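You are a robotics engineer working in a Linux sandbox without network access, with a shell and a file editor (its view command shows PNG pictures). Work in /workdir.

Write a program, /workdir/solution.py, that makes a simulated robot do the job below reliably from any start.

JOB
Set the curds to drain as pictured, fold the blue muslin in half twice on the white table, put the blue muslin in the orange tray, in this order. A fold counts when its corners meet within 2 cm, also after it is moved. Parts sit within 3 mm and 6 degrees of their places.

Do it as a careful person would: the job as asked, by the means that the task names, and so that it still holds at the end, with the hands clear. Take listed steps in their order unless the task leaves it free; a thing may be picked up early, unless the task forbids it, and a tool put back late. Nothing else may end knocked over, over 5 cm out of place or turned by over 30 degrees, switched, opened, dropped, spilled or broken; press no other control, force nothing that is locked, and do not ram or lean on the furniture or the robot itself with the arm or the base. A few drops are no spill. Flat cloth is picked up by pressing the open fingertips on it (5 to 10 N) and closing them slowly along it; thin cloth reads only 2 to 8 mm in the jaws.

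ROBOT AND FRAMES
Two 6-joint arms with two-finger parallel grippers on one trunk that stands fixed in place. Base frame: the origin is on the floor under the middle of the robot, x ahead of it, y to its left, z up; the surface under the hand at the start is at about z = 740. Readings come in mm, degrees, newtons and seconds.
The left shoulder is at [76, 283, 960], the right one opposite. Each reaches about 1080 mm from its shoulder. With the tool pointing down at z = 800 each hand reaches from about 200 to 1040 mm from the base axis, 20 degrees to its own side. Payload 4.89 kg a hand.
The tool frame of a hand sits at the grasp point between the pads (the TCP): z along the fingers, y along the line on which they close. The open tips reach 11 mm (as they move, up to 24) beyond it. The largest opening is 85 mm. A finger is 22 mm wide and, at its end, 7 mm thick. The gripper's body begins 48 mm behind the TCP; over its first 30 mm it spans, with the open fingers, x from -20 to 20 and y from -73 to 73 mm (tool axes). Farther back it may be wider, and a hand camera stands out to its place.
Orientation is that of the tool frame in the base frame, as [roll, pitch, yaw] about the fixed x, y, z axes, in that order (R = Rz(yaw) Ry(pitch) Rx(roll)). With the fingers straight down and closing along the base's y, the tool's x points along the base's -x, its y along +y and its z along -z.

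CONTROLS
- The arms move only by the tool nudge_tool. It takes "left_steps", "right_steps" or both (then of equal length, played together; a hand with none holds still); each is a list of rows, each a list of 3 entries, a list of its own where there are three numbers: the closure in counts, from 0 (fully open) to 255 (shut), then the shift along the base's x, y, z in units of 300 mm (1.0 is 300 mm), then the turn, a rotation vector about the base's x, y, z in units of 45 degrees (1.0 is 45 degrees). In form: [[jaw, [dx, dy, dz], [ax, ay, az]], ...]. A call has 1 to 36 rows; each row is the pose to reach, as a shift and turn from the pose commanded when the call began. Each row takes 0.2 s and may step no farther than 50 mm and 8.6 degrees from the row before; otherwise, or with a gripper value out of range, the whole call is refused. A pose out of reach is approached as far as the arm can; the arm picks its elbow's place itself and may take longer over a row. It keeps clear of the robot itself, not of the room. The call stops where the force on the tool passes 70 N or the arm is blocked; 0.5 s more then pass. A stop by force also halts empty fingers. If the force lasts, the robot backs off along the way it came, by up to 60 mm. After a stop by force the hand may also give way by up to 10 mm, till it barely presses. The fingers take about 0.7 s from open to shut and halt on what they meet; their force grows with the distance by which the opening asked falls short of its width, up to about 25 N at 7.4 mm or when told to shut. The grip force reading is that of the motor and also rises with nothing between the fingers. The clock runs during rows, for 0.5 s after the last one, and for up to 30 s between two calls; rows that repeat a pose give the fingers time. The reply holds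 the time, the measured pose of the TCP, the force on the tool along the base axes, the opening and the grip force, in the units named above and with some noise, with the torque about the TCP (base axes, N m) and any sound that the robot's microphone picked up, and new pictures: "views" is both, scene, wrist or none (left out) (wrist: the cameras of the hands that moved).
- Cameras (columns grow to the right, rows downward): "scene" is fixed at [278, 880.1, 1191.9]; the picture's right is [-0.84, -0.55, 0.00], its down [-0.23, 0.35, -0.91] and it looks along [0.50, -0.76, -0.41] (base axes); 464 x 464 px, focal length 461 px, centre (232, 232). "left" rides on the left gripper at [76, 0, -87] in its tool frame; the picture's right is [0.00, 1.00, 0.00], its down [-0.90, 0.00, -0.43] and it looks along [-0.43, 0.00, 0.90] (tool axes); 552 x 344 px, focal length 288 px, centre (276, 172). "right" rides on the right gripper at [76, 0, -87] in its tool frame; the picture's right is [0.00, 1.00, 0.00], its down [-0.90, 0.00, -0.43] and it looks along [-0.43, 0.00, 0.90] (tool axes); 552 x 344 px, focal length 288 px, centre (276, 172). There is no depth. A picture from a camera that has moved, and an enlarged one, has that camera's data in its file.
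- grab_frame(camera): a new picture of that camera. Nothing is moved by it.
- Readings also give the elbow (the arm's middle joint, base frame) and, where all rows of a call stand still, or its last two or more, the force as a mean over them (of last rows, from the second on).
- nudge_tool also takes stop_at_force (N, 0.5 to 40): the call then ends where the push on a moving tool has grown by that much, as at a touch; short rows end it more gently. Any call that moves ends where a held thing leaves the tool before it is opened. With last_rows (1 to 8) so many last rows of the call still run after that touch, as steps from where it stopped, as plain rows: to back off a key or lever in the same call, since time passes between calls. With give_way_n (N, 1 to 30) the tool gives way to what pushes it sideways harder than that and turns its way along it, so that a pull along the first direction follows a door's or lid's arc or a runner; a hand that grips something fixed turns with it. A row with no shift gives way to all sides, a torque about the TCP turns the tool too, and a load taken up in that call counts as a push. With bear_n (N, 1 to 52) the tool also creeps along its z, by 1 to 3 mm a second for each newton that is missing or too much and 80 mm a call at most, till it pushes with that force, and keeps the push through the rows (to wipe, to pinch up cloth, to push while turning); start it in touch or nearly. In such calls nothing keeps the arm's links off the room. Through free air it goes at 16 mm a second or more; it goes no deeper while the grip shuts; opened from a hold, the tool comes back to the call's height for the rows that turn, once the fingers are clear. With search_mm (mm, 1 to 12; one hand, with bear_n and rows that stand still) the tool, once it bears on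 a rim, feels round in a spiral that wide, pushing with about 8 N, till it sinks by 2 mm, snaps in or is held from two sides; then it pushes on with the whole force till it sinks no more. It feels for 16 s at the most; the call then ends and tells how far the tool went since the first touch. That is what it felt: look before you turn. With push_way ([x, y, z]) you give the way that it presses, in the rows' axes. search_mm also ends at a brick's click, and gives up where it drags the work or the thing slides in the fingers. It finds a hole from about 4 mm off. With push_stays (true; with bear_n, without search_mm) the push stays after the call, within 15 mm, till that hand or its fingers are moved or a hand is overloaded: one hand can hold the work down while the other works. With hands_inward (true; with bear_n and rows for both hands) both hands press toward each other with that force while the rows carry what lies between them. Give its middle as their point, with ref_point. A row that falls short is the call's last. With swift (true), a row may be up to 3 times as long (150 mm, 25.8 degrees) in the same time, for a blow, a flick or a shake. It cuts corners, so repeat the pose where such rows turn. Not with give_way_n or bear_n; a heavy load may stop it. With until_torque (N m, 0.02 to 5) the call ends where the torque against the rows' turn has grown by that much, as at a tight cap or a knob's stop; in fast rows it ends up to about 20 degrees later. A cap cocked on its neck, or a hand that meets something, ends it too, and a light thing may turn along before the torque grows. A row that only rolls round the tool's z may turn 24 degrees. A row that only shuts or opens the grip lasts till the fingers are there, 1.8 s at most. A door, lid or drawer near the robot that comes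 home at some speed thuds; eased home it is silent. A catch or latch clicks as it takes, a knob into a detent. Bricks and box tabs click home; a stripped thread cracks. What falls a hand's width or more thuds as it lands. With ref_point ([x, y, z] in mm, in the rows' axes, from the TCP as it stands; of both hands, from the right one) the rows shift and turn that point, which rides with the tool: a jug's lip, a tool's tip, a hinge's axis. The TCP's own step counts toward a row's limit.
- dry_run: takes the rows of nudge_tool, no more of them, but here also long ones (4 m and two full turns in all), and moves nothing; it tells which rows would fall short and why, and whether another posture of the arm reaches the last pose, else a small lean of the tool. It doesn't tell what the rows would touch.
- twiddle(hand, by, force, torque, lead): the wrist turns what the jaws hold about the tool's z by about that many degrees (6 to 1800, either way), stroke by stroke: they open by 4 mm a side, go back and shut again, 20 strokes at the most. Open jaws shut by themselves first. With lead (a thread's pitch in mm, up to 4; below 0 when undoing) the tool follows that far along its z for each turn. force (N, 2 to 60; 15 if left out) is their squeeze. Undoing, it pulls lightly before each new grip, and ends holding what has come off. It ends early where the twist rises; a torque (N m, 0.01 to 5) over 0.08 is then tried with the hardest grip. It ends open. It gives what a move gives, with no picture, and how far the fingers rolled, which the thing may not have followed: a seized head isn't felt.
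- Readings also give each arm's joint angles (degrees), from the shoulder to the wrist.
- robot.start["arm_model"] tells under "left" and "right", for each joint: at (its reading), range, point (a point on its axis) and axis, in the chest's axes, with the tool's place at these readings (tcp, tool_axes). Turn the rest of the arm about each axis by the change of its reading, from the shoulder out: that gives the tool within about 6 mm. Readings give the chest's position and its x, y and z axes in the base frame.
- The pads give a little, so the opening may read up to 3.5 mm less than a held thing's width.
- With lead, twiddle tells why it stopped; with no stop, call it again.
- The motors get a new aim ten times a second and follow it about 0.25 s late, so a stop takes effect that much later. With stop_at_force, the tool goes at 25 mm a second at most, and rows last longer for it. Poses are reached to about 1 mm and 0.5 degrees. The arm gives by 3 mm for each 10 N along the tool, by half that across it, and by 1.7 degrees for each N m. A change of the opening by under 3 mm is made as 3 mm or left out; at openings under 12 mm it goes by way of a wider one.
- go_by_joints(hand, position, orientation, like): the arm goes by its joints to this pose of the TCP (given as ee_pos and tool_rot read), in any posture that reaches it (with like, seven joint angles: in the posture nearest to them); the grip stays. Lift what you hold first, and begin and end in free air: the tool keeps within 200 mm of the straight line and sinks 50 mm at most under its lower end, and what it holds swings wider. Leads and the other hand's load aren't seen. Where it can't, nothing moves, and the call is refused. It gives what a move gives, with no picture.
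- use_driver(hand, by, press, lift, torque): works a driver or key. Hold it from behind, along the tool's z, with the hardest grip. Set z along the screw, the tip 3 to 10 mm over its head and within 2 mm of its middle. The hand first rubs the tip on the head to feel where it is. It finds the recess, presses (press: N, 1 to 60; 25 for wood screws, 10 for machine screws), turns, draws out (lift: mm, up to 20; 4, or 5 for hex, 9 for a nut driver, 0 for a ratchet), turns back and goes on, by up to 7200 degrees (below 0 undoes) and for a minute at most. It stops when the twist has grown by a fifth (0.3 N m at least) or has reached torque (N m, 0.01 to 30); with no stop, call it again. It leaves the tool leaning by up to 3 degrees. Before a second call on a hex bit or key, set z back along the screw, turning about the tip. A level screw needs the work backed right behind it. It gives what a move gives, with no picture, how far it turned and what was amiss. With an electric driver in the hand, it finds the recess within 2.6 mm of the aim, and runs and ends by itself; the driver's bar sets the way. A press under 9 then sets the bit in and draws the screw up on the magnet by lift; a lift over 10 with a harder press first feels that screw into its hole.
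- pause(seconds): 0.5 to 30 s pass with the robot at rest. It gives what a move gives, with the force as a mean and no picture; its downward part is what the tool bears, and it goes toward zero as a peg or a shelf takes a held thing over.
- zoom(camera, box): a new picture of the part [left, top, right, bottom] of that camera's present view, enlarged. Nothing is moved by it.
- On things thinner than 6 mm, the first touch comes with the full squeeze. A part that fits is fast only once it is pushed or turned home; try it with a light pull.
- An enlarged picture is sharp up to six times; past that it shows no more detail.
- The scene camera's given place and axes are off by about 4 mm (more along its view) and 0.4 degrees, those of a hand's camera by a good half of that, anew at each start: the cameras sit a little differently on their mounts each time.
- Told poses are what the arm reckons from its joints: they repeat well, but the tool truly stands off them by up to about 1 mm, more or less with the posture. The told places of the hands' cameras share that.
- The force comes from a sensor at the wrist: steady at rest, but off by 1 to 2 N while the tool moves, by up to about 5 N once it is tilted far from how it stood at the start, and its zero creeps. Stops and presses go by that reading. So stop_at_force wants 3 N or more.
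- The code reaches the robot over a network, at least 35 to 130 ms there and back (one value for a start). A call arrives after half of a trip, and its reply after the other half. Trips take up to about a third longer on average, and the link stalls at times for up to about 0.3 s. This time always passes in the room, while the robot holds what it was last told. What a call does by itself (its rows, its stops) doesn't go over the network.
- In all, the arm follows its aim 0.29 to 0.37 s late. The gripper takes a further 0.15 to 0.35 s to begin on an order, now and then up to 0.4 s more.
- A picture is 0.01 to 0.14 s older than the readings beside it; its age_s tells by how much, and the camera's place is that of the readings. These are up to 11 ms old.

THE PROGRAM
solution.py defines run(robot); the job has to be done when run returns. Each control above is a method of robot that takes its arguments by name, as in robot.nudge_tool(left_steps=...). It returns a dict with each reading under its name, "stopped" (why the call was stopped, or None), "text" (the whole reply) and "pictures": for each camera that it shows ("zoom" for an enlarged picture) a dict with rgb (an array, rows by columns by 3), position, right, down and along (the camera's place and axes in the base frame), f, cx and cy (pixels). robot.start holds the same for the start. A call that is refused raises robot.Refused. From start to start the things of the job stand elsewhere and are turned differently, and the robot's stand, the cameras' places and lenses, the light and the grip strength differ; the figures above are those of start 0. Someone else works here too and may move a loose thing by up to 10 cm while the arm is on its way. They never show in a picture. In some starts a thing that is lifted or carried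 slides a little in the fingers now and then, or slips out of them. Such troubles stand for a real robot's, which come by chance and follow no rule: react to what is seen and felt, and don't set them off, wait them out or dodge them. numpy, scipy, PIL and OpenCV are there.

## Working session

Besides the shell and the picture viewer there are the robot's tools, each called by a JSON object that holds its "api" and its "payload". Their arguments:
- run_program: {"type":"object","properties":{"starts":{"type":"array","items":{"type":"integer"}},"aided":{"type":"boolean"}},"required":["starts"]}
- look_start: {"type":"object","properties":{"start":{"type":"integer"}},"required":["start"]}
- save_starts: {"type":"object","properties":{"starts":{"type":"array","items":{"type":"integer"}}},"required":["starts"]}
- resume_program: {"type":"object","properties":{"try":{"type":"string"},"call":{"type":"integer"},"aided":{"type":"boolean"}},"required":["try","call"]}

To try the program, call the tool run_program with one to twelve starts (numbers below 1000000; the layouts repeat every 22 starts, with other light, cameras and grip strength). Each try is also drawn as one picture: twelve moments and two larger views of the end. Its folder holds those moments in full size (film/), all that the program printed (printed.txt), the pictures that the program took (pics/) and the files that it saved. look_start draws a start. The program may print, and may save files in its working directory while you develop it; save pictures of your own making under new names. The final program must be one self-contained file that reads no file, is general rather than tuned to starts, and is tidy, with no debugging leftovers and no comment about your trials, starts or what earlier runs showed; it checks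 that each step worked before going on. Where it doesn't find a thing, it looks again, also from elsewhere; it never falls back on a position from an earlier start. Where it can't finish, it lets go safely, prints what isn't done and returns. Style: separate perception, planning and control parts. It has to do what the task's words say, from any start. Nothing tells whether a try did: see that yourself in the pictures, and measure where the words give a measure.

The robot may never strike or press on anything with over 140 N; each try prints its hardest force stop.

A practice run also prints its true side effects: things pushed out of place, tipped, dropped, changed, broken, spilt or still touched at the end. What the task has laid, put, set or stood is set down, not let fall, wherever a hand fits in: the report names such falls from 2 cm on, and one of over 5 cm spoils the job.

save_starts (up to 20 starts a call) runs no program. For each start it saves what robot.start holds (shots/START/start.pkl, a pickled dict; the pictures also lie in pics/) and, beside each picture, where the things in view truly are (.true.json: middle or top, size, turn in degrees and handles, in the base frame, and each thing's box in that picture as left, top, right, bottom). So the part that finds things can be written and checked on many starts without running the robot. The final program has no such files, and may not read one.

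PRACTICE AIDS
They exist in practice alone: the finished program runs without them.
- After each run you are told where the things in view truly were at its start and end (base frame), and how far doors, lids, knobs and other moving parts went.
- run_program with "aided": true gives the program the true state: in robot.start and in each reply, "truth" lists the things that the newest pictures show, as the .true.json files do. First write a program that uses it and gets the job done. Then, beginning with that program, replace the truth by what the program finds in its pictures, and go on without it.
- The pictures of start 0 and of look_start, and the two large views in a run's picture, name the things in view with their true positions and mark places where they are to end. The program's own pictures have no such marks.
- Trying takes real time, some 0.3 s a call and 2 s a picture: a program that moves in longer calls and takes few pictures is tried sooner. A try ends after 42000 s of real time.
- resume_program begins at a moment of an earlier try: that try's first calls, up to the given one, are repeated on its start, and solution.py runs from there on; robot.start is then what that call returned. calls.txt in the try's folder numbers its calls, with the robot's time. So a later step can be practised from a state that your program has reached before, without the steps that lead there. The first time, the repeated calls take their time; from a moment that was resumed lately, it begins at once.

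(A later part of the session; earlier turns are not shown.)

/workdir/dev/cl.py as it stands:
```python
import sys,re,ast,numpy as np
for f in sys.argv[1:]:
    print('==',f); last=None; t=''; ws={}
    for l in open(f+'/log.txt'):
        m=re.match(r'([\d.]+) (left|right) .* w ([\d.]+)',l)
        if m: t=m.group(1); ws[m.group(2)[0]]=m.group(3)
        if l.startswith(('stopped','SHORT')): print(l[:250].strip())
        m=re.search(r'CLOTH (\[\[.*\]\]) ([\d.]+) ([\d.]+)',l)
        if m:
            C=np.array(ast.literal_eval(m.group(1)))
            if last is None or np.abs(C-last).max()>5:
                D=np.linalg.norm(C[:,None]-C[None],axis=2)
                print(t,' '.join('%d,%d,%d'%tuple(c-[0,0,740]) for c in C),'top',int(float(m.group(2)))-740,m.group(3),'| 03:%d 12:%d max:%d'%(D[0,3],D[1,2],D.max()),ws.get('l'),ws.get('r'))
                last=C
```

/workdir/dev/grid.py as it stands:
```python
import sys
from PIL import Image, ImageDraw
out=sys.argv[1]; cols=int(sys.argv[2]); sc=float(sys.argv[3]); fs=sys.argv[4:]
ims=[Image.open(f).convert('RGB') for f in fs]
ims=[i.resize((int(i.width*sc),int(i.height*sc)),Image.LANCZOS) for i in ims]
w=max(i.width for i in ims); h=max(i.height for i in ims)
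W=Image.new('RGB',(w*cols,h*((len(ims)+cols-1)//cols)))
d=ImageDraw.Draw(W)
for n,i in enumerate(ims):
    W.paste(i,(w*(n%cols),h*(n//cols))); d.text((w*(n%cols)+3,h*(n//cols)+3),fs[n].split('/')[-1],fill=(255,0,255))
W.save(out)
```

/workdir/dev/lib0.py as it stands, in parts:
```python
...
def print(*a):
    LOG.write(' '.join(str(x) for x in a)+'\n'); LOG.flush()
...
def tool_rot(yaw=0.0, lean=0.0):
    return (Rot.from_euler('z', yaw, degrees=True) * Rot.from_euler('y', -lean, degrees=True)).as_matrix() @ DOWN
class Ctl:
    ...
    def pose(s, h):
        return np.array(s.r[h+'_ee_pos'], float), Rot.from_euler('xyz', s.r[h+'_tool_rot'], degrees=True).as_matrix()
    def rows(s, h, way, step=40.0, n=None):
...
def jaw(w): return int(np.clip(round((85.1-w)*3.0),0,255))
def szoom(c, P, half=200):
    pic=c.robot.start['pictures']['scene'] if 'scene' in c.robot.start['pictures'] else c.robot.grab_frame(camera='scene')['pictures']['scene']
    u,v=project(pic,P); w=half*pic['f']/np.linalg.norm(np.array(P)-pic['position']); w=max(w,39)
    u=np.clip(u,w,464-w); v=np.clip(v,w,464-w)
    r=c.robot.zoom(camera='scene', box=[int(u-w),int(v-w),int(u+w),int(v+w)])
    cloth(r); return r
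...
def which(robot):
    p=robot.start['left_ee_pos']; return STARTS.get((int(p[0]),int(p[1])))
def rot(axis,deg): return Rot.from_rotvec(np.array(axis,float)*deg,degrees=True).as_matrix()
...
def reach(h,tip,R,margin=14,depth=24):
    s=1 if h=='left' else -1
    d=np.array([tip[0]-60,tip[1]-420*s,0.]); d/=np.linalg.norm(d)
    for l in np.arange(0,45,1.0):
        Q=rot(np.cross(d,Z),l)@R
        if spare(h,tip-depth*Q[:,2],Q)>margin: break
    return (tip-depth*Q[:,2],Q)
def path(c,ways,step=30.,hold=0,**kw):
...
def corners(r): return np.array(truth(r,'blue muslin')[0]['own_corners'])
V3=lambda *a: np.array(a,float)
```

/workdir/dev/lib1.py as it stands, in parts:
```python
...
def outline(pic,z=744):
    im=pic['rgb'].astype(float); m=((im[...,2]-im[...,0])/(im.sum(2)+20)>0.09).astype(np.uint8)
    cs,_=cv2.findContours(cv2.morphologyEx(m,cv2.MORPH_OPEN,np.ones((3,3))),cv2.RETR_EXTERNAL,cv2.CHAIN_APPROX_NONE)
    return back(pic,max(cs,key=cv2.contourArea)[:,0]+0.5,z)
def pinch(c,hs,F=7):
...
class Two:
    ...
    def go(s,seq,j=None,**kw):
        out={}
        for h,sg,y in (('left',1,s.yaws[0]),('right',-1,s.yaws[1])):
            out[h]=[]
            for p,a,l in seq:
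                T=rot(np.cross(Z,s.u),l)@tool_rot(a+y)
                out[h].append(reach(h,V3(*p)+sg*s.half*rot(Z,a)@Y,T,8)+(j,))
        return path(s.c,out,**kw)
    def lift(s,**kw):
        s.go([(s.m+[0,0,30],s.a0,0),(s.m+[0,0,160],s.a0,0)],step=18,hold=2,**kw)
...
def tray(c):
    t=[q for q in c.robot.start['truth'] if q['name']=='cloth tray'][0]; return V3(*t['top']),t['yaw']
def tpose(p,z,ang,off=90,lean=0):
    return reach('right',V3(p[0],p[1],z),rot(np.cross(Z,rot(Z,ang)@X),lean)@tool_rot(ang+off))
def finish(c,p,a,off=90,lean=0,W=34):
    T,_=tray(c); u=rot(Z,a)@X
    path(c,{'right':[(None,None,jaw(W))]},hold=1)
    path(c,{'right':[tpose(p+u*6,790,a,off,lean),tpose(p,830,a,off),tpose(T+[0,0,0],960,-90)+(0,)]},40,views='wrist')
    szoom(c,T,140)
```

{"api": "run_program", "payload": {"starts": [0,1,2,3,4,10], "aided": true}}

```text
start 0: the program ran to its end; ended at 83 s after 33 calls; force stops 0; side effects: none; picture: runs/014_start0/film.png
truly, at the start (base frame, mm): green curd mould middle [851.0, 190.0, 770.0], turned -96.0 degrees; stemmed follower middle [787.0, 323.0, 770.0], turned -85.0 degrees; ring weight middle [772.0, 421.0, 750.0], turned -90.0 degrees; yellow curd mould middle [937.0, 199.0, 770.0], turned -91.0 degrees; stemmed follower middle [772.0, 215.0, 770.0], turned -78.0 degrees; ring weight middle [865.0, 404.0, 750.0], turned -60.0 degrees; red curd mould middle [652.0, 107.0, 770.0], turned -90.0 degrees; stemmed follower middle [888.0, 331.0, 770.0], turned -89.0 degrees; ring weight middle [954.0, 401.0, 750.0], turned -82.0 degrees; pressing bar middle [679.0, 297.0, 746.0], turned -73.0 degrees; blue muslin middle [836.0, -121.0, 740.0], its own corners [[681.0, 38.0, 741.0], [678.0, -265.0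, 741.0], [982.0, -273.0, 741.0], [984.0, 29.0, 742.0]], 100% lying open; white table top [950.0, -70.0, 740.0], turned -90.0 degrees; cloth tray top [800.0, -436.0, 744.0], turned -72.0 degrees; orange tray middle [800.0, -436.0, 755.0], turned -72.0 degrees
truly, at the end (base frame, mm): green curd mould middle [851.0, 190.0, 770.0], turned -96.0 degrees; stemmed follower middle [787.0, 323.0, 770.0], turned -85.0 degrees; ring weight middle [772.0, 421.0, 750.0], turned -90.0 degrees; yellow curd mould middle [937.0, 199.0, 770.0], turned -91.0 degrees; stemmed follower middle [772.0, 215.0, 770.0], turned -78.0 degrees; ring weight middle [865.0, 404.0, 750.0], turned -60.0 degrees; red curd mould middle [652.0, 107.0, 770.0], turned -90.0 degrees; stemmed follower middle [888.0, 331.0, 770.0], turned -89.0 degrees; ring weight middle [954.0, 401.0, 750.0], turned -82.0 degrees; pressing bar middle [679.0, 297.0, 746.0], turned -73.0 degrees; blue muslin middle [790.0, -468.0, 750.0], its own corners [[819.0, -381.0, 746.0], [857.0, -381.0, 745.0], [841.0, -382.0, 745.0], [816.0, -384.0, 750.0]], 27% lying open; white table top [950.0, -70.0, 740.0], turned -90.0 degrees; cloth tray top [800.0, -436.0, 744.0], turned -72.0 degrees; orange tray middle [800.0, -436.0, 755.0], turned -72.0 degrees

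start 1: the program ran to its end; ended at 80 s after 34 calls; force stops 0; side effects: none; picture: runs/014_start1/film.png
truly, at the start (base frame, mm): green curd mould middle [849.0, 198.0, 770.0], turned -85.0 degrees; stemmed follower middle [720.0, 286.0, 770.0], turned -89.0 degrees; ring weight middle [759.0, 383.0, 750.0], turned -80.0 degrees; yellow curd mould middle [942.0, 202.0, 770.0], turned -111.0 degrees; stemmed follower middle [790.0, 273.0, 770.0], turned -89.0 degrees; ring weight middle [845.0, 362.0, 750.0], turned -90.0 degrees; red curd mould middle [758.0, 185.0, 770.0], turned -64.0 degrees; stemmed follower middle [916.0, 291.0, 770.0], turned -80.0 degrees; ring weight middle [954.0, 367.0, 750.0], turned -109.0 degrees; pressing bar middle [657.0, 266.0, 746.0], turned -92.0 degrees; blue muslin middle [836.0, -121.0, 740.0], its own corners [[681.0, 38.0, 741.0], [678.0, -265.0, 741.0], [982.0, -273.0, 741.0], [984.0, 29.0, 742.0]], 100% lying open; white table top [950.0, -70.0, 740.0], turned -90.0 degrees; cloth tray top [919.0, -432.0, 744.0], turned -94.0 degrees
truly, at the end (base frame, mm): green curd mould middle [849.0, 198.0, 770.0], turned -85.0 degrees; stemmed follower middle [720.0, 286.0, 770.0], turned -89.0 degrees; ring weight middle [759.0, 383.0, 750.0], turned -80.0 degrees; yellow curd mould middle [942.0, 202.0, 770.0], turned -111.0 degrees; stemmed follower middle [790.0, 273.0, 770.0], turned -89.0 degrees; ring weight middle [845.0, 362.0, 750.0], turned -90.0 degrees; red curd mould middle [758.0, 185.0, 770.0], turned -64.0 degrees; stemmed follower middle [916.0, 291.0, 770.0], turned -80.0 degrees; ring weight middle [954.0, 367.0, 750.0], turned -109.0 degrees; pressing bar middle [657.0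, 266.0, 746.0], turned -92.0 degrees; blue muslin middle [910.0, -460.0, 749.0], its own corners [[835.0, -372.0, 745.0], [867.0, -381.0, 745.0], [873.0, -377.0, 745.0], [846.0, -373.0, 745.0]], 27% lying open; white table top [950.0, -70.0, 740.0], turned -90.0 degrees; cloth tray top [919.0, -432.0, 744.0], turned -94.0 degrees; orange tray middle [919.0, -432.0, 755.0], turned -94.0 degrees

start 2: the program ran to its end; ended at 76 s after 36 calls; force stops 0; side effects: none; picture: runs/014_start2/film.png
truly, at the start (base frame, mm): green curd mould middle [851.0, 185.0, 770.0], turned -101.0 degrees; stemmed follower middle [767.0, 240.0, 770.0], turned -111.0 degrees; ring weight middle [766.0, 361.0, 750.0], turned -80.0 degrees; yellow curd mould middle [939.0, 213.0, 770.0], turned -82.0 degrees; stemmed follower middle [842.0, 299.0, 770.0], turned -86.0 degrees; ring weight middle [844.0, 393.0, 750.0], turned -66.0 degrees; red curd mould middle [676.0, 99.0, 770.0], turned -75.0 degrees; stemmed follower middle [952.0, 295.0, 770.0], turned -97.0 degrees; ring weight middle [936.0, 370.0, 750.0], turned -78.0 degrees; pressing bar middle [689.0, 309.0, 746.0], turned -84.0 degrees; blue muslin middle [836.0, -121.0, 740.0], its own corners [[681.0, 38.0, 741.0], [678.0, -265.0, 741.0], [982.0, -273.0, 741.0], [984.0, 29.0, 742.0]], 100% lying open; white table top [950.0, -70.0, 740.0], turned -90.0 degrees; cloth tray top [947.0, -468.0, 744.0], turned -124.0 degrees
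truly, at the end (base frame, mm): green curd mould middle [851.0, 185.0, 770.0], turned -101.0 degrees; stemmed follower middle [767.0, 240.0, 770.0], turned -111.0 degrees; ring weight middle [766.0, 361.0, 750.0], turned -80.0 degrees; yellow curd mould middle [939.0, 213.0, 770.0], turned -82.0 degrees; stemmed follower middle [842.0, 299.0, 770.0], turned -86.0 degrees; ring weight middle [844.0, 393.0, 750.0], turned -66.0 degrees; red curd mould middle [676.0, 99.0, 770.0], turned -75.0 degrees; stemmed follower middle [952.0, 295.0, 770.0], turned -97.0 degrees; ring weight middle [936.0, 370.0, 750.0], turned -78.0 degrees; pressing bar middle [689.0, 309.0, 746.0], turned -84.0 degrees; blue muslin middle [949.0, -488.0, 747.0], its own corners [[972.0, -578.0, 754.0], [982.0, -582.0, 745.0], [969.0, -580.0, 747.0], [968.0, -576.0, 749.0]], 27% lying open; white table top [950.0, -70.0, 740.0], turned -90.0 degrees; cloth tray top [947.0, -468.0, 744.0], turned -124.0 degrees; orange tray middle [947.0, -468.0, 755.0], turned -124.0 degrees

start 3: the program ran to its end; ended at 95 s after 34 calls; force stops 0; side effects: none; picture: runs/014_start3/film.png
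truly, at the start (base frame, mm): green curd mould middle [847.0, 181.0, 770.0], turned -78.0 degrees; stemmed follower middle [749.0, 284.0, 770.0], turned -84.0 degrees; ring weight middle [766.0, 387.0, 750.0], turned -63.0 degrees; yellow curd mould middle [938.0, 202.0, 770.0], turned -104.0 degrees; stemmed follower middle [874.0, 311.0, 770.0], turned -86.0 degrees; ring weight middle [855.0, 408.0, 750.0], turned -119.0 degrees; red curd mould middle [752.0, 192.0, 770.0], turned -90.0 degrees; stemmed follower middle [1021.0, 283.0, 770.0], turned -80.0 degrees; ring weight middle [956.0, 383.0, 750.0], turned -77.0 degrees; pressing bar middle [682.0, 245.0, 746.0], turned -85.0 degrees; blue muslin middle [836.0, -121.0, 740.0], its own corners [[681.0, 38.0, 741.0], [678.0, -265.0, 741.0], [982.0, -273.0, 741.0], [984.0, 29.0, 742.0]], 100% lying open; white table top [950.0, -70.0, 740.0], turned -90.0 degrees; cloth tray top [867.0, -447.0, 744.0], turned -114.0 degrees; old wedge middle [717.0, 764.0, 752.0], turned 10.0 degrees; mustard portion middle [600.0, 765.0, 752.0], turned -90.0 degrees
truly, at the end (base frame, mm): green curd mould middle [847.0, 181.0, 770.0], turned -78.0 degrees; stemmed follower middle [749.0, 284.0, 770.0], turned -84.0 degrees; ring weight middle [766.0, 387.0, 750.0], turned -63.0 degrees; yellow curd mould middle [938.0, 202.0, 770.0], turned -104.0 degrees; stemmed follower middle [874.0, 311.0, 770.0], turned -86.0 degrees; ring weight middle [855.0, 408.0, 750.0], turned -119.0 degrees; red curd mould middle [752.0, 192.0, 770.0], turned -90.0 degrees; stemmed follower middle [1021.0, 283.0, 770.0], turned -80.0 degrees; ring weight middle [956.0, 383.0, 750.0], turned -77.0 degrees; pressing bar middle [682.0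, 245.0, 746.0], turned -85.0 degrees; blue muslin middle [849.0, -447.0, 748.0], its own corners [[915.0, -355.0, 745.0], [904.0, -357.0, 745.0], [951.0, -411.0, 745.0], [932.0, -405.0, 748.0]], 31% lying open; white table top [950.0, -70.0, 740.0], turned -90.0 degrees; cloth tray top [867.0, -447.0, 744.0], turned -114.0 degrees; orange tray middle [867.0, -447.0, 755.0], turned -114.0 degrees

start 4: the program ran to its end; ended at 88 s after 36 calls; force stops 0; side effects: none; picture: runs/014_start4/film.png
truly, at the start (base frame, mm): green curd mould middle [850.0, 182.0, 770.0], turned -93.0 degrees; stemmed follower middle [752.0, 331.0, 770.0], turned -62.0 degrees; ring weight middle [841.0, 433.0, 750.0], turned -109.0 degrees; yellow curd mould middle [941.0, 187.0, 770.0], turned -105.0 degrees; stemmed follower middle [855.0, 262.0, 770.0], turned -91.0 degrees; ring weight middle [864.0, 361.0, 750.0], turned -74.0 degrees; red curd mould middle [765.0, 194.0, 770.0], turned -88.0 degrees; stemmed follower middle [945.0, 280.0, 770.0], turned -70.0 degrees; ring weight middle [970.0, 400.0, 750.0], turned -108.0 degrees; pressing bar middle [661.0, 228.0, 746.0], turned -76.0 degrees; blue muslin middle [836.0, -121.0, 740.0], its own corners [[681.0, 38.0, 741.0], [678.0, -265.0, 741.0], [982.0, -273.0, 741.0], [984.0, 30.0, 742.0]], 100% lying open; white table top [950.0, -70.0, 740.0], turned -90.0 degrees; cloth tray top [872.0, -462.0, 744.0], turned -65.0 degrees
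truly, at the end (base frame, mm): green curd mould middle [850.0, 182.0, 770.0], turned -93.0 degrees; stemmed follower middle [752.0, 331.0, 770.0], turned -62.0 degrees; ring weight middle [841.0, 433.0, 750.0], turned -109.0 degrees; yellow curd mould middle [941.0, 187.0, 770.0], turned -105.0 degrees; stemmed follower middle [855.0, 262.0, 770.0], turned -91.0 degrees; ring weight middle [864.0, 361.0, 750.0], turned -74.0 degrees; red curd mould middle [765.0, 194.0, 770.0], turned -88.0 degrees; stemmed follower middle [945.0, 280.0, 770.0], turned -70.0 degrees; ring weight middle [970.0, 400.0, 750.0], turned -108.0 degrees; pressing bar middle [661.0, 228.0, 746.0], turned -76.0 degrees; blue muslin middle [860.0, -480.0, 749.0], its own corners [[835.0, -577.0, 746.0], [849.0, -574.0, 745.0], [828.0, -562.0, 745.0], [833.0, -573.0, 745.0]], 25% lying open; white table top [950.0, -70.0, 740.0], turned -90.0 degrees; cloth tray top [872.0, -462.0, 744.0], turned -65.0 degrees; orange tray middle [872.0, -462.0, 755.0], turned -65.0 degrees

start 10: the program ran to its end; ended at 82 s after 33 calls; force stops 0; side effects: none; picture: runs/014_start10/film.png
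truly, at the start (base frame, mm): green curd mould middle [854.0, 186.0, 770.0], turned -90.0 degrees; stemmed follower middle [781.0, 291.0, 770.0], turned -109.0 degrees; ring weight middle [848.0, 442.0, 750.0], turned -80.0 degrees; yellow curd mould middle [950.0, 187.0, 770.0], turned -105.0 degrees; stemmed follower middle [861.0, 289.0, 770.0], turned -99.0 degrees; ring weight middle [783.0, 366.0, 750.0], turned -81.0 degrees; red curd mould middle [755.0, 205.0, 770.0], turned -89.0 degrees; stemmed follower middle [955.0, 281.0, 770.0], turned -83.0 degrees; ring weight middle [957.0, 375.0, 750.0], turned -82.0 degrees; pressing bar middle [634.0, 242.0, 746.0], turned -91.0 degrees; blue muslin middle [836.0, -121.0, 740.0], its own corners [[681.0, 38.0, 741.0], [678.0, -265.0, 741.0], [982.0, -273.0, 741.0], [984.0, 29.0, 742.0]], 100% lying open; white table top [950.0, -70.0, 740.0], turned -90.0 degrees; cloth tray top [800.0, -442.0, 744.0], turned -120.0 degrees
truly, at the end (base frame, mm): green curd mould middle [854.0, 186.0, 770.0], turned -90.0 degrees; stemmed follower middle [781.0, 291.0, 770.0], turned -109.0 degrees; ring weight middle [848.0, 442.0, 750.0], turned -80.0 degrees; yellow curd mould middle [950.0, 187.0, 770.0], turned -105.0 degrees; stemmed follower middle [861.0, 289.0, 770.0], turned -99.0 degrees; ring weight middle [783.0, 366.0, 750.0], turned -81.0 degrees; red curd mould middle [755.0, 205.0, 770.0], turned -89.0 degrees; stemmed follower middle [955.0, 281.0, 770.0], turned -83.0 degrees; ring weight middle [957.0, 375.0, 750.0], turned -82.0 degrees; pressing bar middle [634.0, 242.0, 746.0], turned -91.0 degrees; blue muslin middle [821.0, -478.0, 749.0], its own corners [[795.0, -373.0, 745.0], [785.0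, -397.0, 745.0], [798.0, -384.0, 745.0], [790.0, -372.0, 748.0]], 27% lying open; white table top [950.0, -70.0, 740.0], turned -90.0 degrees; cloth tray top [800.0, -442.0, 744.0], turned -120.0 degrees; orange tray middle [800.0, -442.0, 755.0], turned -120.0 degrees
```

```bash
cd /workdir; python3 dev/cl.py runs/014_start{0,1,3,10,2,4} | awk '/==/||$1>22' | cut -c1-150; grep -h -E "strip|dry" runs/014_start{0,1,3,10,2,4}/log.txt | cut -c1-150; python3 dev/grid.py /tmp/g.png 6 0.52 $(for s in 0 1 10 2 4; do ls runs/014_start$s/pics/*zoom.png | sed -n '1,4p;6,7p'; done)
```

```text
== runs/014_start0
29.2 608,-67,1 909,-54,1 914,-51,2 612,-64,3 top 14 0.54 | 03:5 12:5 max:306 35.2 35.2
43.6 767,-54,16 771,-41,22 769,-56,19 751,-55,25 top 170 0.09 | 03:18 12:15 max:24 3.5 1.1
46.9 550,-54,-80 556,-41,-75 554,-58,-77 537,-56,-71 top 74 0.1 | 03:15 12:17 max:24 3.5 1.1
50.2 622,-51,2 635,-35,1 632,-55,1 626,-56,6 top 28 0.26 | 03:7 12:20 max:23 4.0 1.1
51.9 621,-42,2 635,-27,1 631,-47,1 625,-46,6 top 25 0.26 | 03:6 12:20 max:22 29.9 29.9
71.9 627,-59,2 641,-34,1 637,-53,1 631,-69,6 top 28 0.25 | 03:11 12:19 max:36 29.9 2.9
75.2 885,-171,2 918,-165,1 900,-172,1 881,-178,6 top 71 0.23 | 03:9 12:19 max:39 29.9 2.9
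77.4 860,-313,9 875,-322,37 873,-318,19 857,-317,11 top 74 0.22 | 03:5 12:18 max:33 29.9 2.9
79.3 818,-381,6 857,-381,5 841,-382,5 815,-385,10 top 41 0.26 | 03:6 12:16 max:42 29.9 2.9
== runs/014_start1
33.5 615,-189,2 904,-189,1 909,-184,1 618,-180,1 top 13 0.51 | 03:9 12:7 max:294 35.7 35.7
43.4 744,-189,24 798,-170,28 785,-167,21 748,-182,23 top 174 0.11 | 03:8 12:15 max:57 2.0 2.0
46.9 534,-196,-73 585,-177,-70 572,-175,-77 537,-190,-74 top 78 0.11 | 03:6 12:14 max:54 2.0 2.0
50.2 622,-199,1 643,-168,0 628,-161,1 624,-189,1 top 32 0.26 | 03:10 12:16 max:38 2.0 2.0
67.7 635,-196,1 657,-163,0 642,-156,1 636,-186,1 top 38 0.25 | 03:10 12:16 max:40 29.9 3.2
72.2 836,-220,1 869,-232,1 876,-220,1 846,-219,1 top 79 0.21 | 03:10 12:13 max:40 29.9 2.9
74.2 835,-325,5 867,-331,5 872,-326,5 846,-325,5 top 82 0.21 | 03:11 12:7 max:37 29.9 2.9
76.0 835,-374,5 867,-382,5 873,-377,5 846,-374,5 top 49 0.23 | 03:11 12:7 max:38 29.9 2.9
== runs/014_start3
22.6 612,-9,24 914,-16,24 919,-13,27 618,-4,28 top 176 0.11 | 03:8 12:6 max:307 2.0 2.0
26.2 610,-53,1 912,-51,1 916,-49,2 613,-55,3 top 25 0.5 | 03:4 12:4 max:306 2.0 2.0
36.2 608,-63,1 909,-54,1 913,-52,2 612,-66,3 top 14 0.52 | 03:5 12:4 max:305 50.4 50.0
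54.6 741,-93,1 787,-112,1 764,-47,34 743,-60,28 top 175 0.09 | 03:42 12:76 max:76 2.0 4.1
58.2 564,-108,-109 570,-113,-103 557,-50,-62 534,-63,-68 top 79 0.09 | 03:67 12:76 max:76 2.0 4.1
61.5 597,-94,1 602,-105,1 641,-47,1 624,-61,3 top 29 0.28 | 03:42 12:69 max:69 2.0 4.1
74.5 599,-91,1 602,-104,1 641,-47,1 631,-60,2 top 28 0.3 | 03:44 12:69 max:69 30.0 40.5
83.1 600,-92,1 604,-106,1 642,-48,1 642,-66,3 top 32 0.28 | 03:49 12:69 max:69 30.0 2.4
87.6 956,-199,1 942,-202,1 998,-245,1 979,-245,4 top 70 0.26 | 03:51 12:70 max:70 30.0 2.4
89.7 915,-357,58 907,-345,49 967,-375,20 947,-366,18 top 70 0.23 | 03:52 12:73 max:73 30.0 2.4
91.5 915,-356,5 904,-358,5 951,-412,5 930,-408,7 top 45 0.29 | 03:54 12:71 max:71 30.0 2.4
== runs/014_start10
23.2 612,-10,23 914,-22,25 918,-19,27 617,-4,28 top 176 0.11 | 03:9 12:5 max:306 2.0 2.0
26.6 610,-53,1 912,-51,1 915,-49,2 613,-55,3 top 25 0.5 | 03:4 12:3 max:305 2.0 2.0
35.0 607,-60,1 909,-57,1 913,-55,2 610,-63,3 top 17 0.52 | 03:4 12:4 max:306 35.5 36.0
48.3 767,-50,18 776,-73,20 789,-63,21 754,-62,24 top 171 0.11 | 03:18 12:16 max:35 2.4 2.0
50.4 640,-53,23 641,-74,25 645,-64,25 621,-64,28 top 175 0.1 | 03:22 12:10 max:24 2.4 2.0
54.3 695,-53,1 705,-84,1 711,-69,1 697,-56,3 top 28 0.27 | 03:4 12:16 max:32 2.4 2.0
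70.9 706,-77,1 714,-104,1 718,-89,1 702,-78,3 top 34 0.26 | 03:4 12:15 max:28 30.4 3.2
74.0 749,-159,1 736,-181,1 750,-172,1 745,-156,3 top 79 0.23 | 03:5 12:16 max:26 30.4 2.7
76.1 768,-301,18 762,-322,5 775,-309,5 762,-300,17 top 81 0.23 | 03:6 12:18 max:25 30.4 2.7
78.0 795,-375,5 785,-400,5 799,-387,5 790,-374,9 top 48 0.25 | 03:6 12:19 max:26 30.4 2.7
== runs/014_start2
38.6 745,-179,21 774,-178,23 773,-171,19 771,-168,21 top 172 0.07 | 03:28 12:8 max:29 2.8 3.2
38.6 752,-178,20 781,-178,24 780,-170,20 778,-168,22 top 172 0.07 | 03:27 12:9 max:29 2.8 3.2
42.4 489,-83,-77 514,-94,-74 515,-88,-78 515,-84,-76 top 76 0.07 | 03:26 12:7 max:27 2.8 3.2
46.0 579,-128,3 590,-133,1 588,-121,1 587,-123,2 top 30 0.24 | 03:9 12:12 max:12 2.8 3.2
59.4 576,-131,9 587,-135,4 583,-123,4 582,-125,4 top 25 0.27 | 03:9 12:12 max:12 29.6 4.8
63.0 693,-91,248 694,-98,240 690,-86,238 691,-88,239 top 248 0.08 | 03:9 12:12 max:12 29.6 2.8
67.1 925,-354,249 935,-353,242 922,-355,239 924,-355,241 top 249 0.09 | 03:8 12:13 max:13 29.6 2.8
69.2 940,-432,144 950,-431,137 937,-434,134 939,-433,136 top 144 0.13 | 03:8 12:13 max:13 29.6 2.8
71.5 963,-550,39 973,-550,33 960,-552,29 962,-551,30 top 39 0.25 | 03:9 12:13 max:13 29.6 2.8
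73.0 969,-566,32 978,-564,30 964,-567,28 965,-565,27 top 32 0.26 | 03:6 12:14 max:14 29.6 34.0
75.7 972,-578,14 982,-582,5 969,-580,7 968,-576,9 top 31 0.27 | 03:6 12:13 max:15 29.6 85.2
== runs/014_start4
22.1 610,-214,23 913,-225,23 915,-224,23 614,-203,28 top 173 0.09 | 03:12 12:2 max:305 2.0 2.0
25.4 611,-189,2 914,-187,1 916,-184,1 613,-181,1 top 24 0.5 | 03:8 12:3 max:305 2.0 2.0
49.1 735,-195,28 772,-185,32 757,-176,18 735,-186,25 top 172 0.11 | 03:9 12:22 max:38 2.0 2.9
49.1 744,-195,27 780,-188,33 759,-176,18 744,-185,24 top 172 0.11 | 03:10 12:28 max:37 2.0 2.9
53.0 475,-90,-72 504,-97,-67 493,-81,-80 478,-86,-73 top 74 0.11 | 03:5 12:23 max:30 2.0 2.9
56.6 574,-144,-2 597,-144,1 587,-124,-1 580,-137,-3 top 28 0.25 | 03:9 12:22 max:23 2.3 2.9
71.7 572,-143,13 594,-144,3 584,-124,4 577,-137,8 top 26 0.27 | 03:9 12:22 max:24 30.4 4.0
75.2 693,-103,253 694,-110,233 686,-89,235 690,-98,247 top 253 0.1 | 03:8 12:22 max:23 30.4 2.3
79.3 914,-355,254 922,-358,234 901,-351,237 911,-354,248 top 254 0.1 | 03:6 12:22 max:22 30.4 2.3
81.5 888,-430,149 896,-434,129 876,-426,131 885,-430,143 top 149 0.17 | 03:6 12:21 max:22 30.4 2.3
84.2 847,-542,44 854,-546,25 834,-539,28 843,-542,40 top 44 0.24 | 03:5 12:21 max:21 30.4 2.3
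85.7 840,-557,39 852,-564,23 830,-554,22 837,-557,34 top 39 0.25 | 03:5 12:24 max:24 30.4 34.5
87.7 835,-577,6 849,-574,5 828,-562,5 833,-573,5 top 35 0.25 | 03:4 12:24 max:24 30.4 85.2
strip -11.93819407964395 143.80029260705672
strip -1.9850345855527776 146.16344813476897
strip -7.5238590660921805 146.1614786005848
strip -6.623628574092724 148.736631572348
strip -2.0726110837159193 146.1016128866663
dry 80 right hand would fall short: row 1, 2, 3 (row 1: joint 4 at its end (1 is at the shoulder); short by 14.0 mm and 6.0 degrees; another posture o
dry 70 every row is in reach
strip -7.481975736660763 141.84117899957175
dry 80 right hand would fall short: row 1, 2, 3 (row 1: joint 4 at its end (1 is at the shoulder); short by 15.0 mm and 6.0 degrees; another posture o
dry 70 every row is in reach
```

View /tmp/g.png

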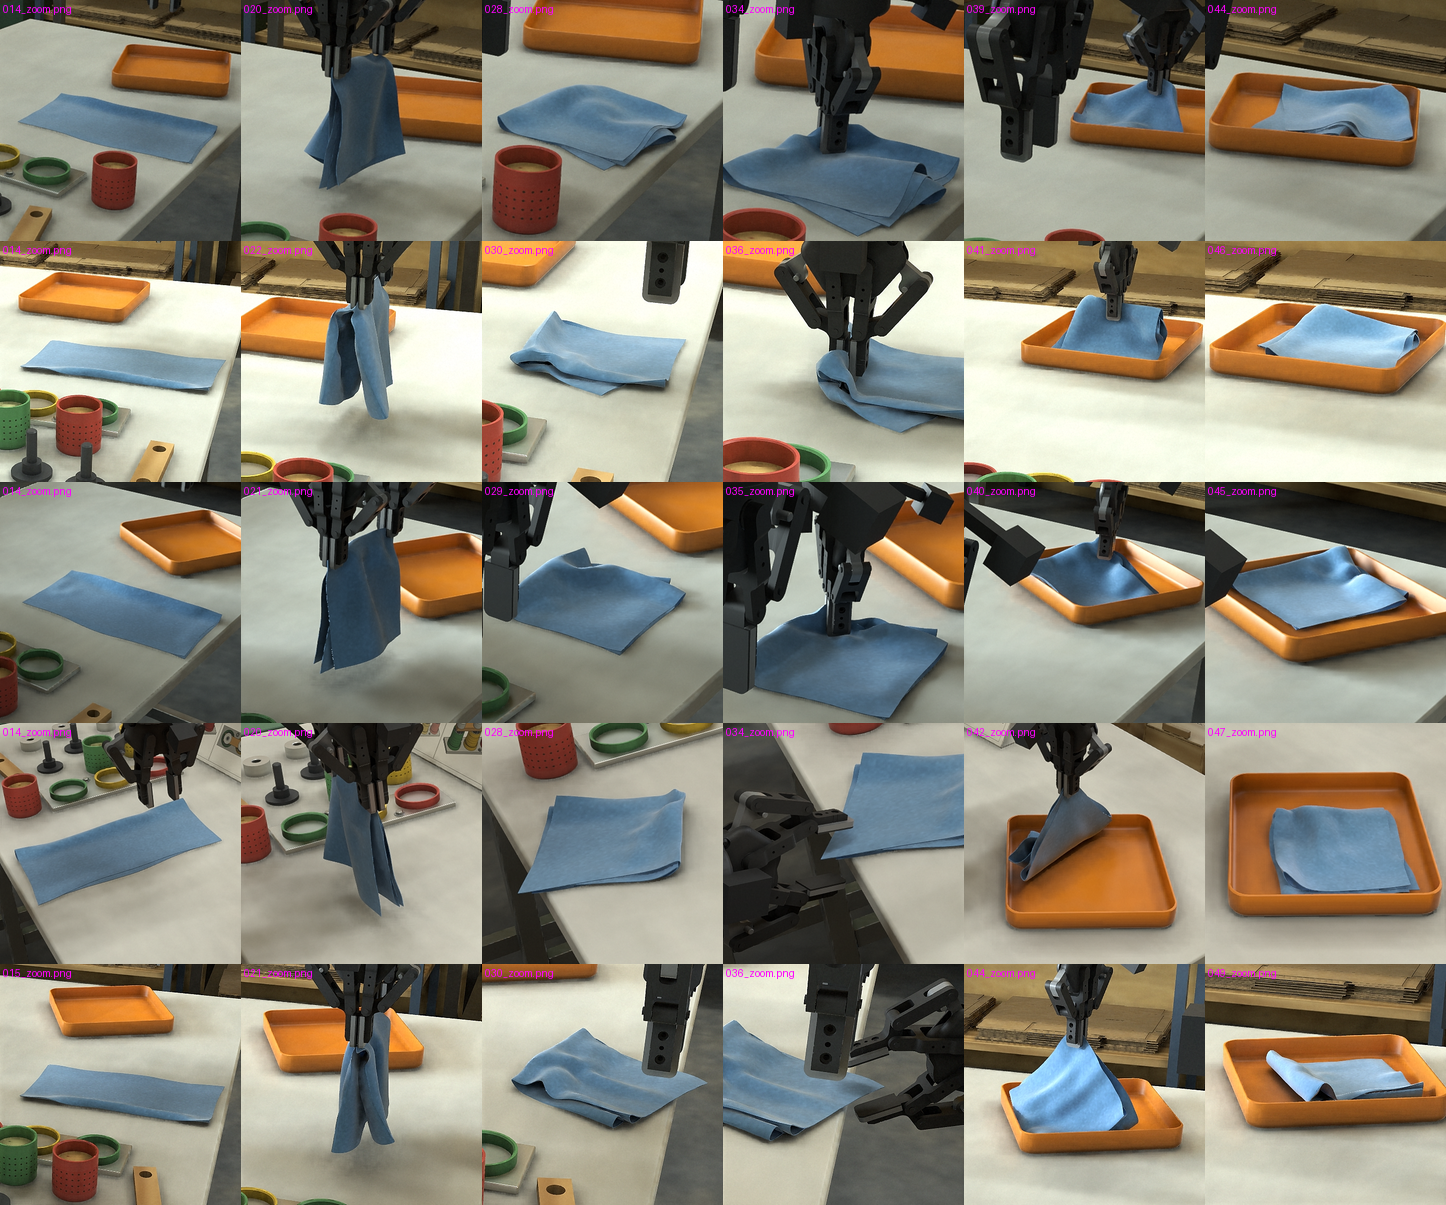

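```bash
cd /workdir && cat > dev/e10.py <<'EOF'
def cp(tip,lean,roll,j=None,az=0):
    """clamp pose: roll 90 = camera at -y, -90 = camera at +y"""
    Q=rot(Z,az)@rot(Y,-lean)@tool_rot(roll); return (V3(*tip)-24*Q[:,2],Q,j)
def fold1e(c,lean,how,over=25,shift=0):
    t=Two(c,V3(835+shift,33.5-12,0),V3(830+shift,-269+12,0),(90,90)); t.lift()
    t.u=u=X; E=V3(605-over+141,-104,740); S=V3(562,-104,740)
    t.go([(S+[0,0,160],0,0),(S+[0,0,60],0,0)],step=30,hold=1)
    t.go([(S+u*40+[0,0,40],0,0),(E-u*40+[0,0,25],0,lean*.6),(E+[0,0,12],0,lean)],step=20)
    t.go([(E+[0,0,12],0,lean)],jaw(30),hold=1)
    if how=='sweep': t.go([(E+[8,0,11],0,lean),(E+[45,0,11],0,lean),(E+[50,0,30],0,0),(E+[40,0,140],0,0)],step=25)
    else: t.go([(E+[20,0,38],0,lean),(E+[20,0,140],0,0)],step=40)
    r=path(c,{'left':[((640,100,960),tool_rot(40),0),((600,-104,1060),tool_rot(0))],'right':[((640,-330,930),tool_rot(90)),((560,-400,930),tool_rot(90))]},45,views='wrist')
    return outline(r['pictures']['left'])
def fold2e(c,O,lyaw,apex,pitch,lean=65):
    r=szoom(c,[660,-110,750],200); C=corners(r); A=(C[0]+C[3])/2; B=(C[1]+C[2])/2
    yA=min(C[0,1],C[3,1]); tip=V3(602,yA-12,741)
    path(c,{'left':[((720,150,1000),tool_rot(lyaw or 0),jaw(34))],'right':[cp((545,-200,860),40,90,jaw(40))]},45)
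    for lean in (70,65,60,55,50):
        way=[cp(tip+[-50,0,40],lean,90),cp(tip+[-50,0,0],lean,90),cp(tip,lean,90),cp(tip+[0,-137,100],lean,0),cp(tip+[0,-275,10],lean,-90),cp(tip+[-50,-275,0],lean,-90)]
        tx=c.robot.dry_run(right_steps=c.rows('right',way,n=[1]*6))['text']; print('dry',lean,tx[:200])
        if 'every row' in tx: break
    path(c,{'right':[cp(tip+[-50,0,40],lean,90),cp(tip+[-48,0,-2],lean,90),cp(tip-[0,0,1],lean,90)]},35,hold=1)
    path(c,{'right':[cp(tip,lean,90,255)]},hold=2)
    ys=(A[1]+B[1])/2
    if lyaw is not None:
        n=O[np.abs(O[:,1]-(A[1]-20))<12]; xc=n[:,0].max(); n=O[(np.abs(O[:,0]-(xc-18))<10)]; ye=n[:,1].max(); print('crease corner',xc,ye)
        L={0:V3(xc-16,ye+2-17,764),-90:V3(xc+2-17,ye-14,764),-45:V3(xc-12,ye-12,764)}[lyaw]
        path(c,{'left':[(L+[0,0,100],tool_rot(lyaw)),(L+[0,0,14],None),(L+[0,0,4],None)]},45,hold=1)
        pinch(c,['left']); L=c.pose('left')[0]-[0,0,24]
    szoom(c,[660,A[1],760],130)
    end=V3(tip[0]+B[0]-A[0],B[1]+(A[1]-tip[1]),752)
    def arc(P,E,th,k):
        l=(P[1]-E[1])/2; s=(1-math.cos(th)*(1-0.1*math.sin(th)))/2
        return P+(E-P)*s+Z*(k*l*math.sin(th))
    def ways(ths):
        w={'right':[cp(arc(tip,end,math.radians(t),apex),lean,np.interp(t,[0,50,110,165,180],[90,25,-25,-85,-90])) for t in ths]}
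        if lyaw is not None:
            LE=V3(L[0]+B[0]-A[0],2*ys-L[1]+(10 if lyaw==0 else 0),756)
            w['left']=[reach('left',arc(L,LE,math.radians(t),apex),rot(X,pitch*max(0,(t-60)/120))@tool_rot(lyaw),8) for t in ths]
        return w
    path(c,ways([15,35,60,90]),22); szoom(c,[660,ys,790],170)
    path(c,ways([115,140,160,172,180]),20,hold=1); szoom(c,[660,B[1]+60,760],130)
    w={'right':[cp(end,lean,-90,jaw(16))]}
    if lyaw is not None: w['left']=[(None,None,jaw(36))]
    path(c,w,hold=1)
    w={'right':[cp(end+[-20,0,0],lean,-90),cp(end+[-50,0,0],lean,-90),cp(end+[-60,0,-5],lean,-90,jaw(45))]}
    if lyaw is not None:
        p,Q=c.pose('left'); w['left']=[(p+[0,-20,0],Q),(p+[0,-35,8],Q),(p+[0,-20,70],Q)]
    path(c,w,25)
    path(c,{'left':[((620,-130,980),tool_rot(0),0)]},45,views='wrist'); r=szoom(c,[660,B[1]+60,750],130)
    path(c,{'left':[((600,200,1000),tool_rot(0))]},45)
    return r,lean
def carry(c,r,lean,az):
    C=corners(r); tip=V3(602-11*math.sin(math.radians(az)),C[:,1].max()+9+18*math.tan(math.radians(az))*0.3,741); d=rot(Z,az)@X
    path(c,{'right':[cp(tip-d*50-[0,0,2],lean,-90,jaw(45),az),cp(tip-[0,0,1],lean,-90,None,az)]},30,hold=1)
    path(c,{'right':[cp(tip,lean,-90,255,az)]},hold=2); szoom(c,tip,110)
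    g=V3(1,1,0)/math.sqrt(2)
    path(c,{'right':[cp(tip+g*s+[0,0,h],l,-90,None,az) for s,h,l in ((0,20,lean*.85),(15,80,lean*.5),(50,160,lean*.2),(90,225,0))]},25); szoom(c,tip+g*90+[0,0,120],170)
    T,yaw=tray(c); a=pick(-110,yaw,45); u=rot(Z,a)@X; off=90
    path(c,{'right':[tpose(T-u*115,965,a,off)]},25,hold=2)
    path(c,{'right':[tpose(T-u*105,925,a,off),tpose(T-u*35,860,a,off)]},22)
    path(c,{'right':[tpose(T+u*40,795,a,off),tpose(T+u*85,756,a,off)]},22)
    finish(c,T+u*85,a,off)
def pick(a,yaw,base): return min([yaw+base+90*k for k in range(-4,5)],key=lambda b:abs(b-a))
def run(robot):
    c = Ctl(robot); V=which(robot)
    lean,how,lyaw,apex,pitch,az={0:(0,'sweep',0,.75,0,0),1:(25,'up',0,.75,0,20),2:(0,'sweep',-90,.75,0,0),3:(0,'sweep',None,.95,0,20),4:(0,'up',-45,.75,0,0),10:(25,'sweep',0,.75,20,20)}[V]
    O=fold1e(c,lean,how)
    r,lean=fold2e(c,O,lyaw,apex,pitch)
    carry(c,r,lean,az)
EOF
cat dev/lib0.py dev/lib1.py dev/e10.py > solution.py; python3 -c "import ast;ast.parse(open('solution.py').read())"
```

```text
(no output)
```

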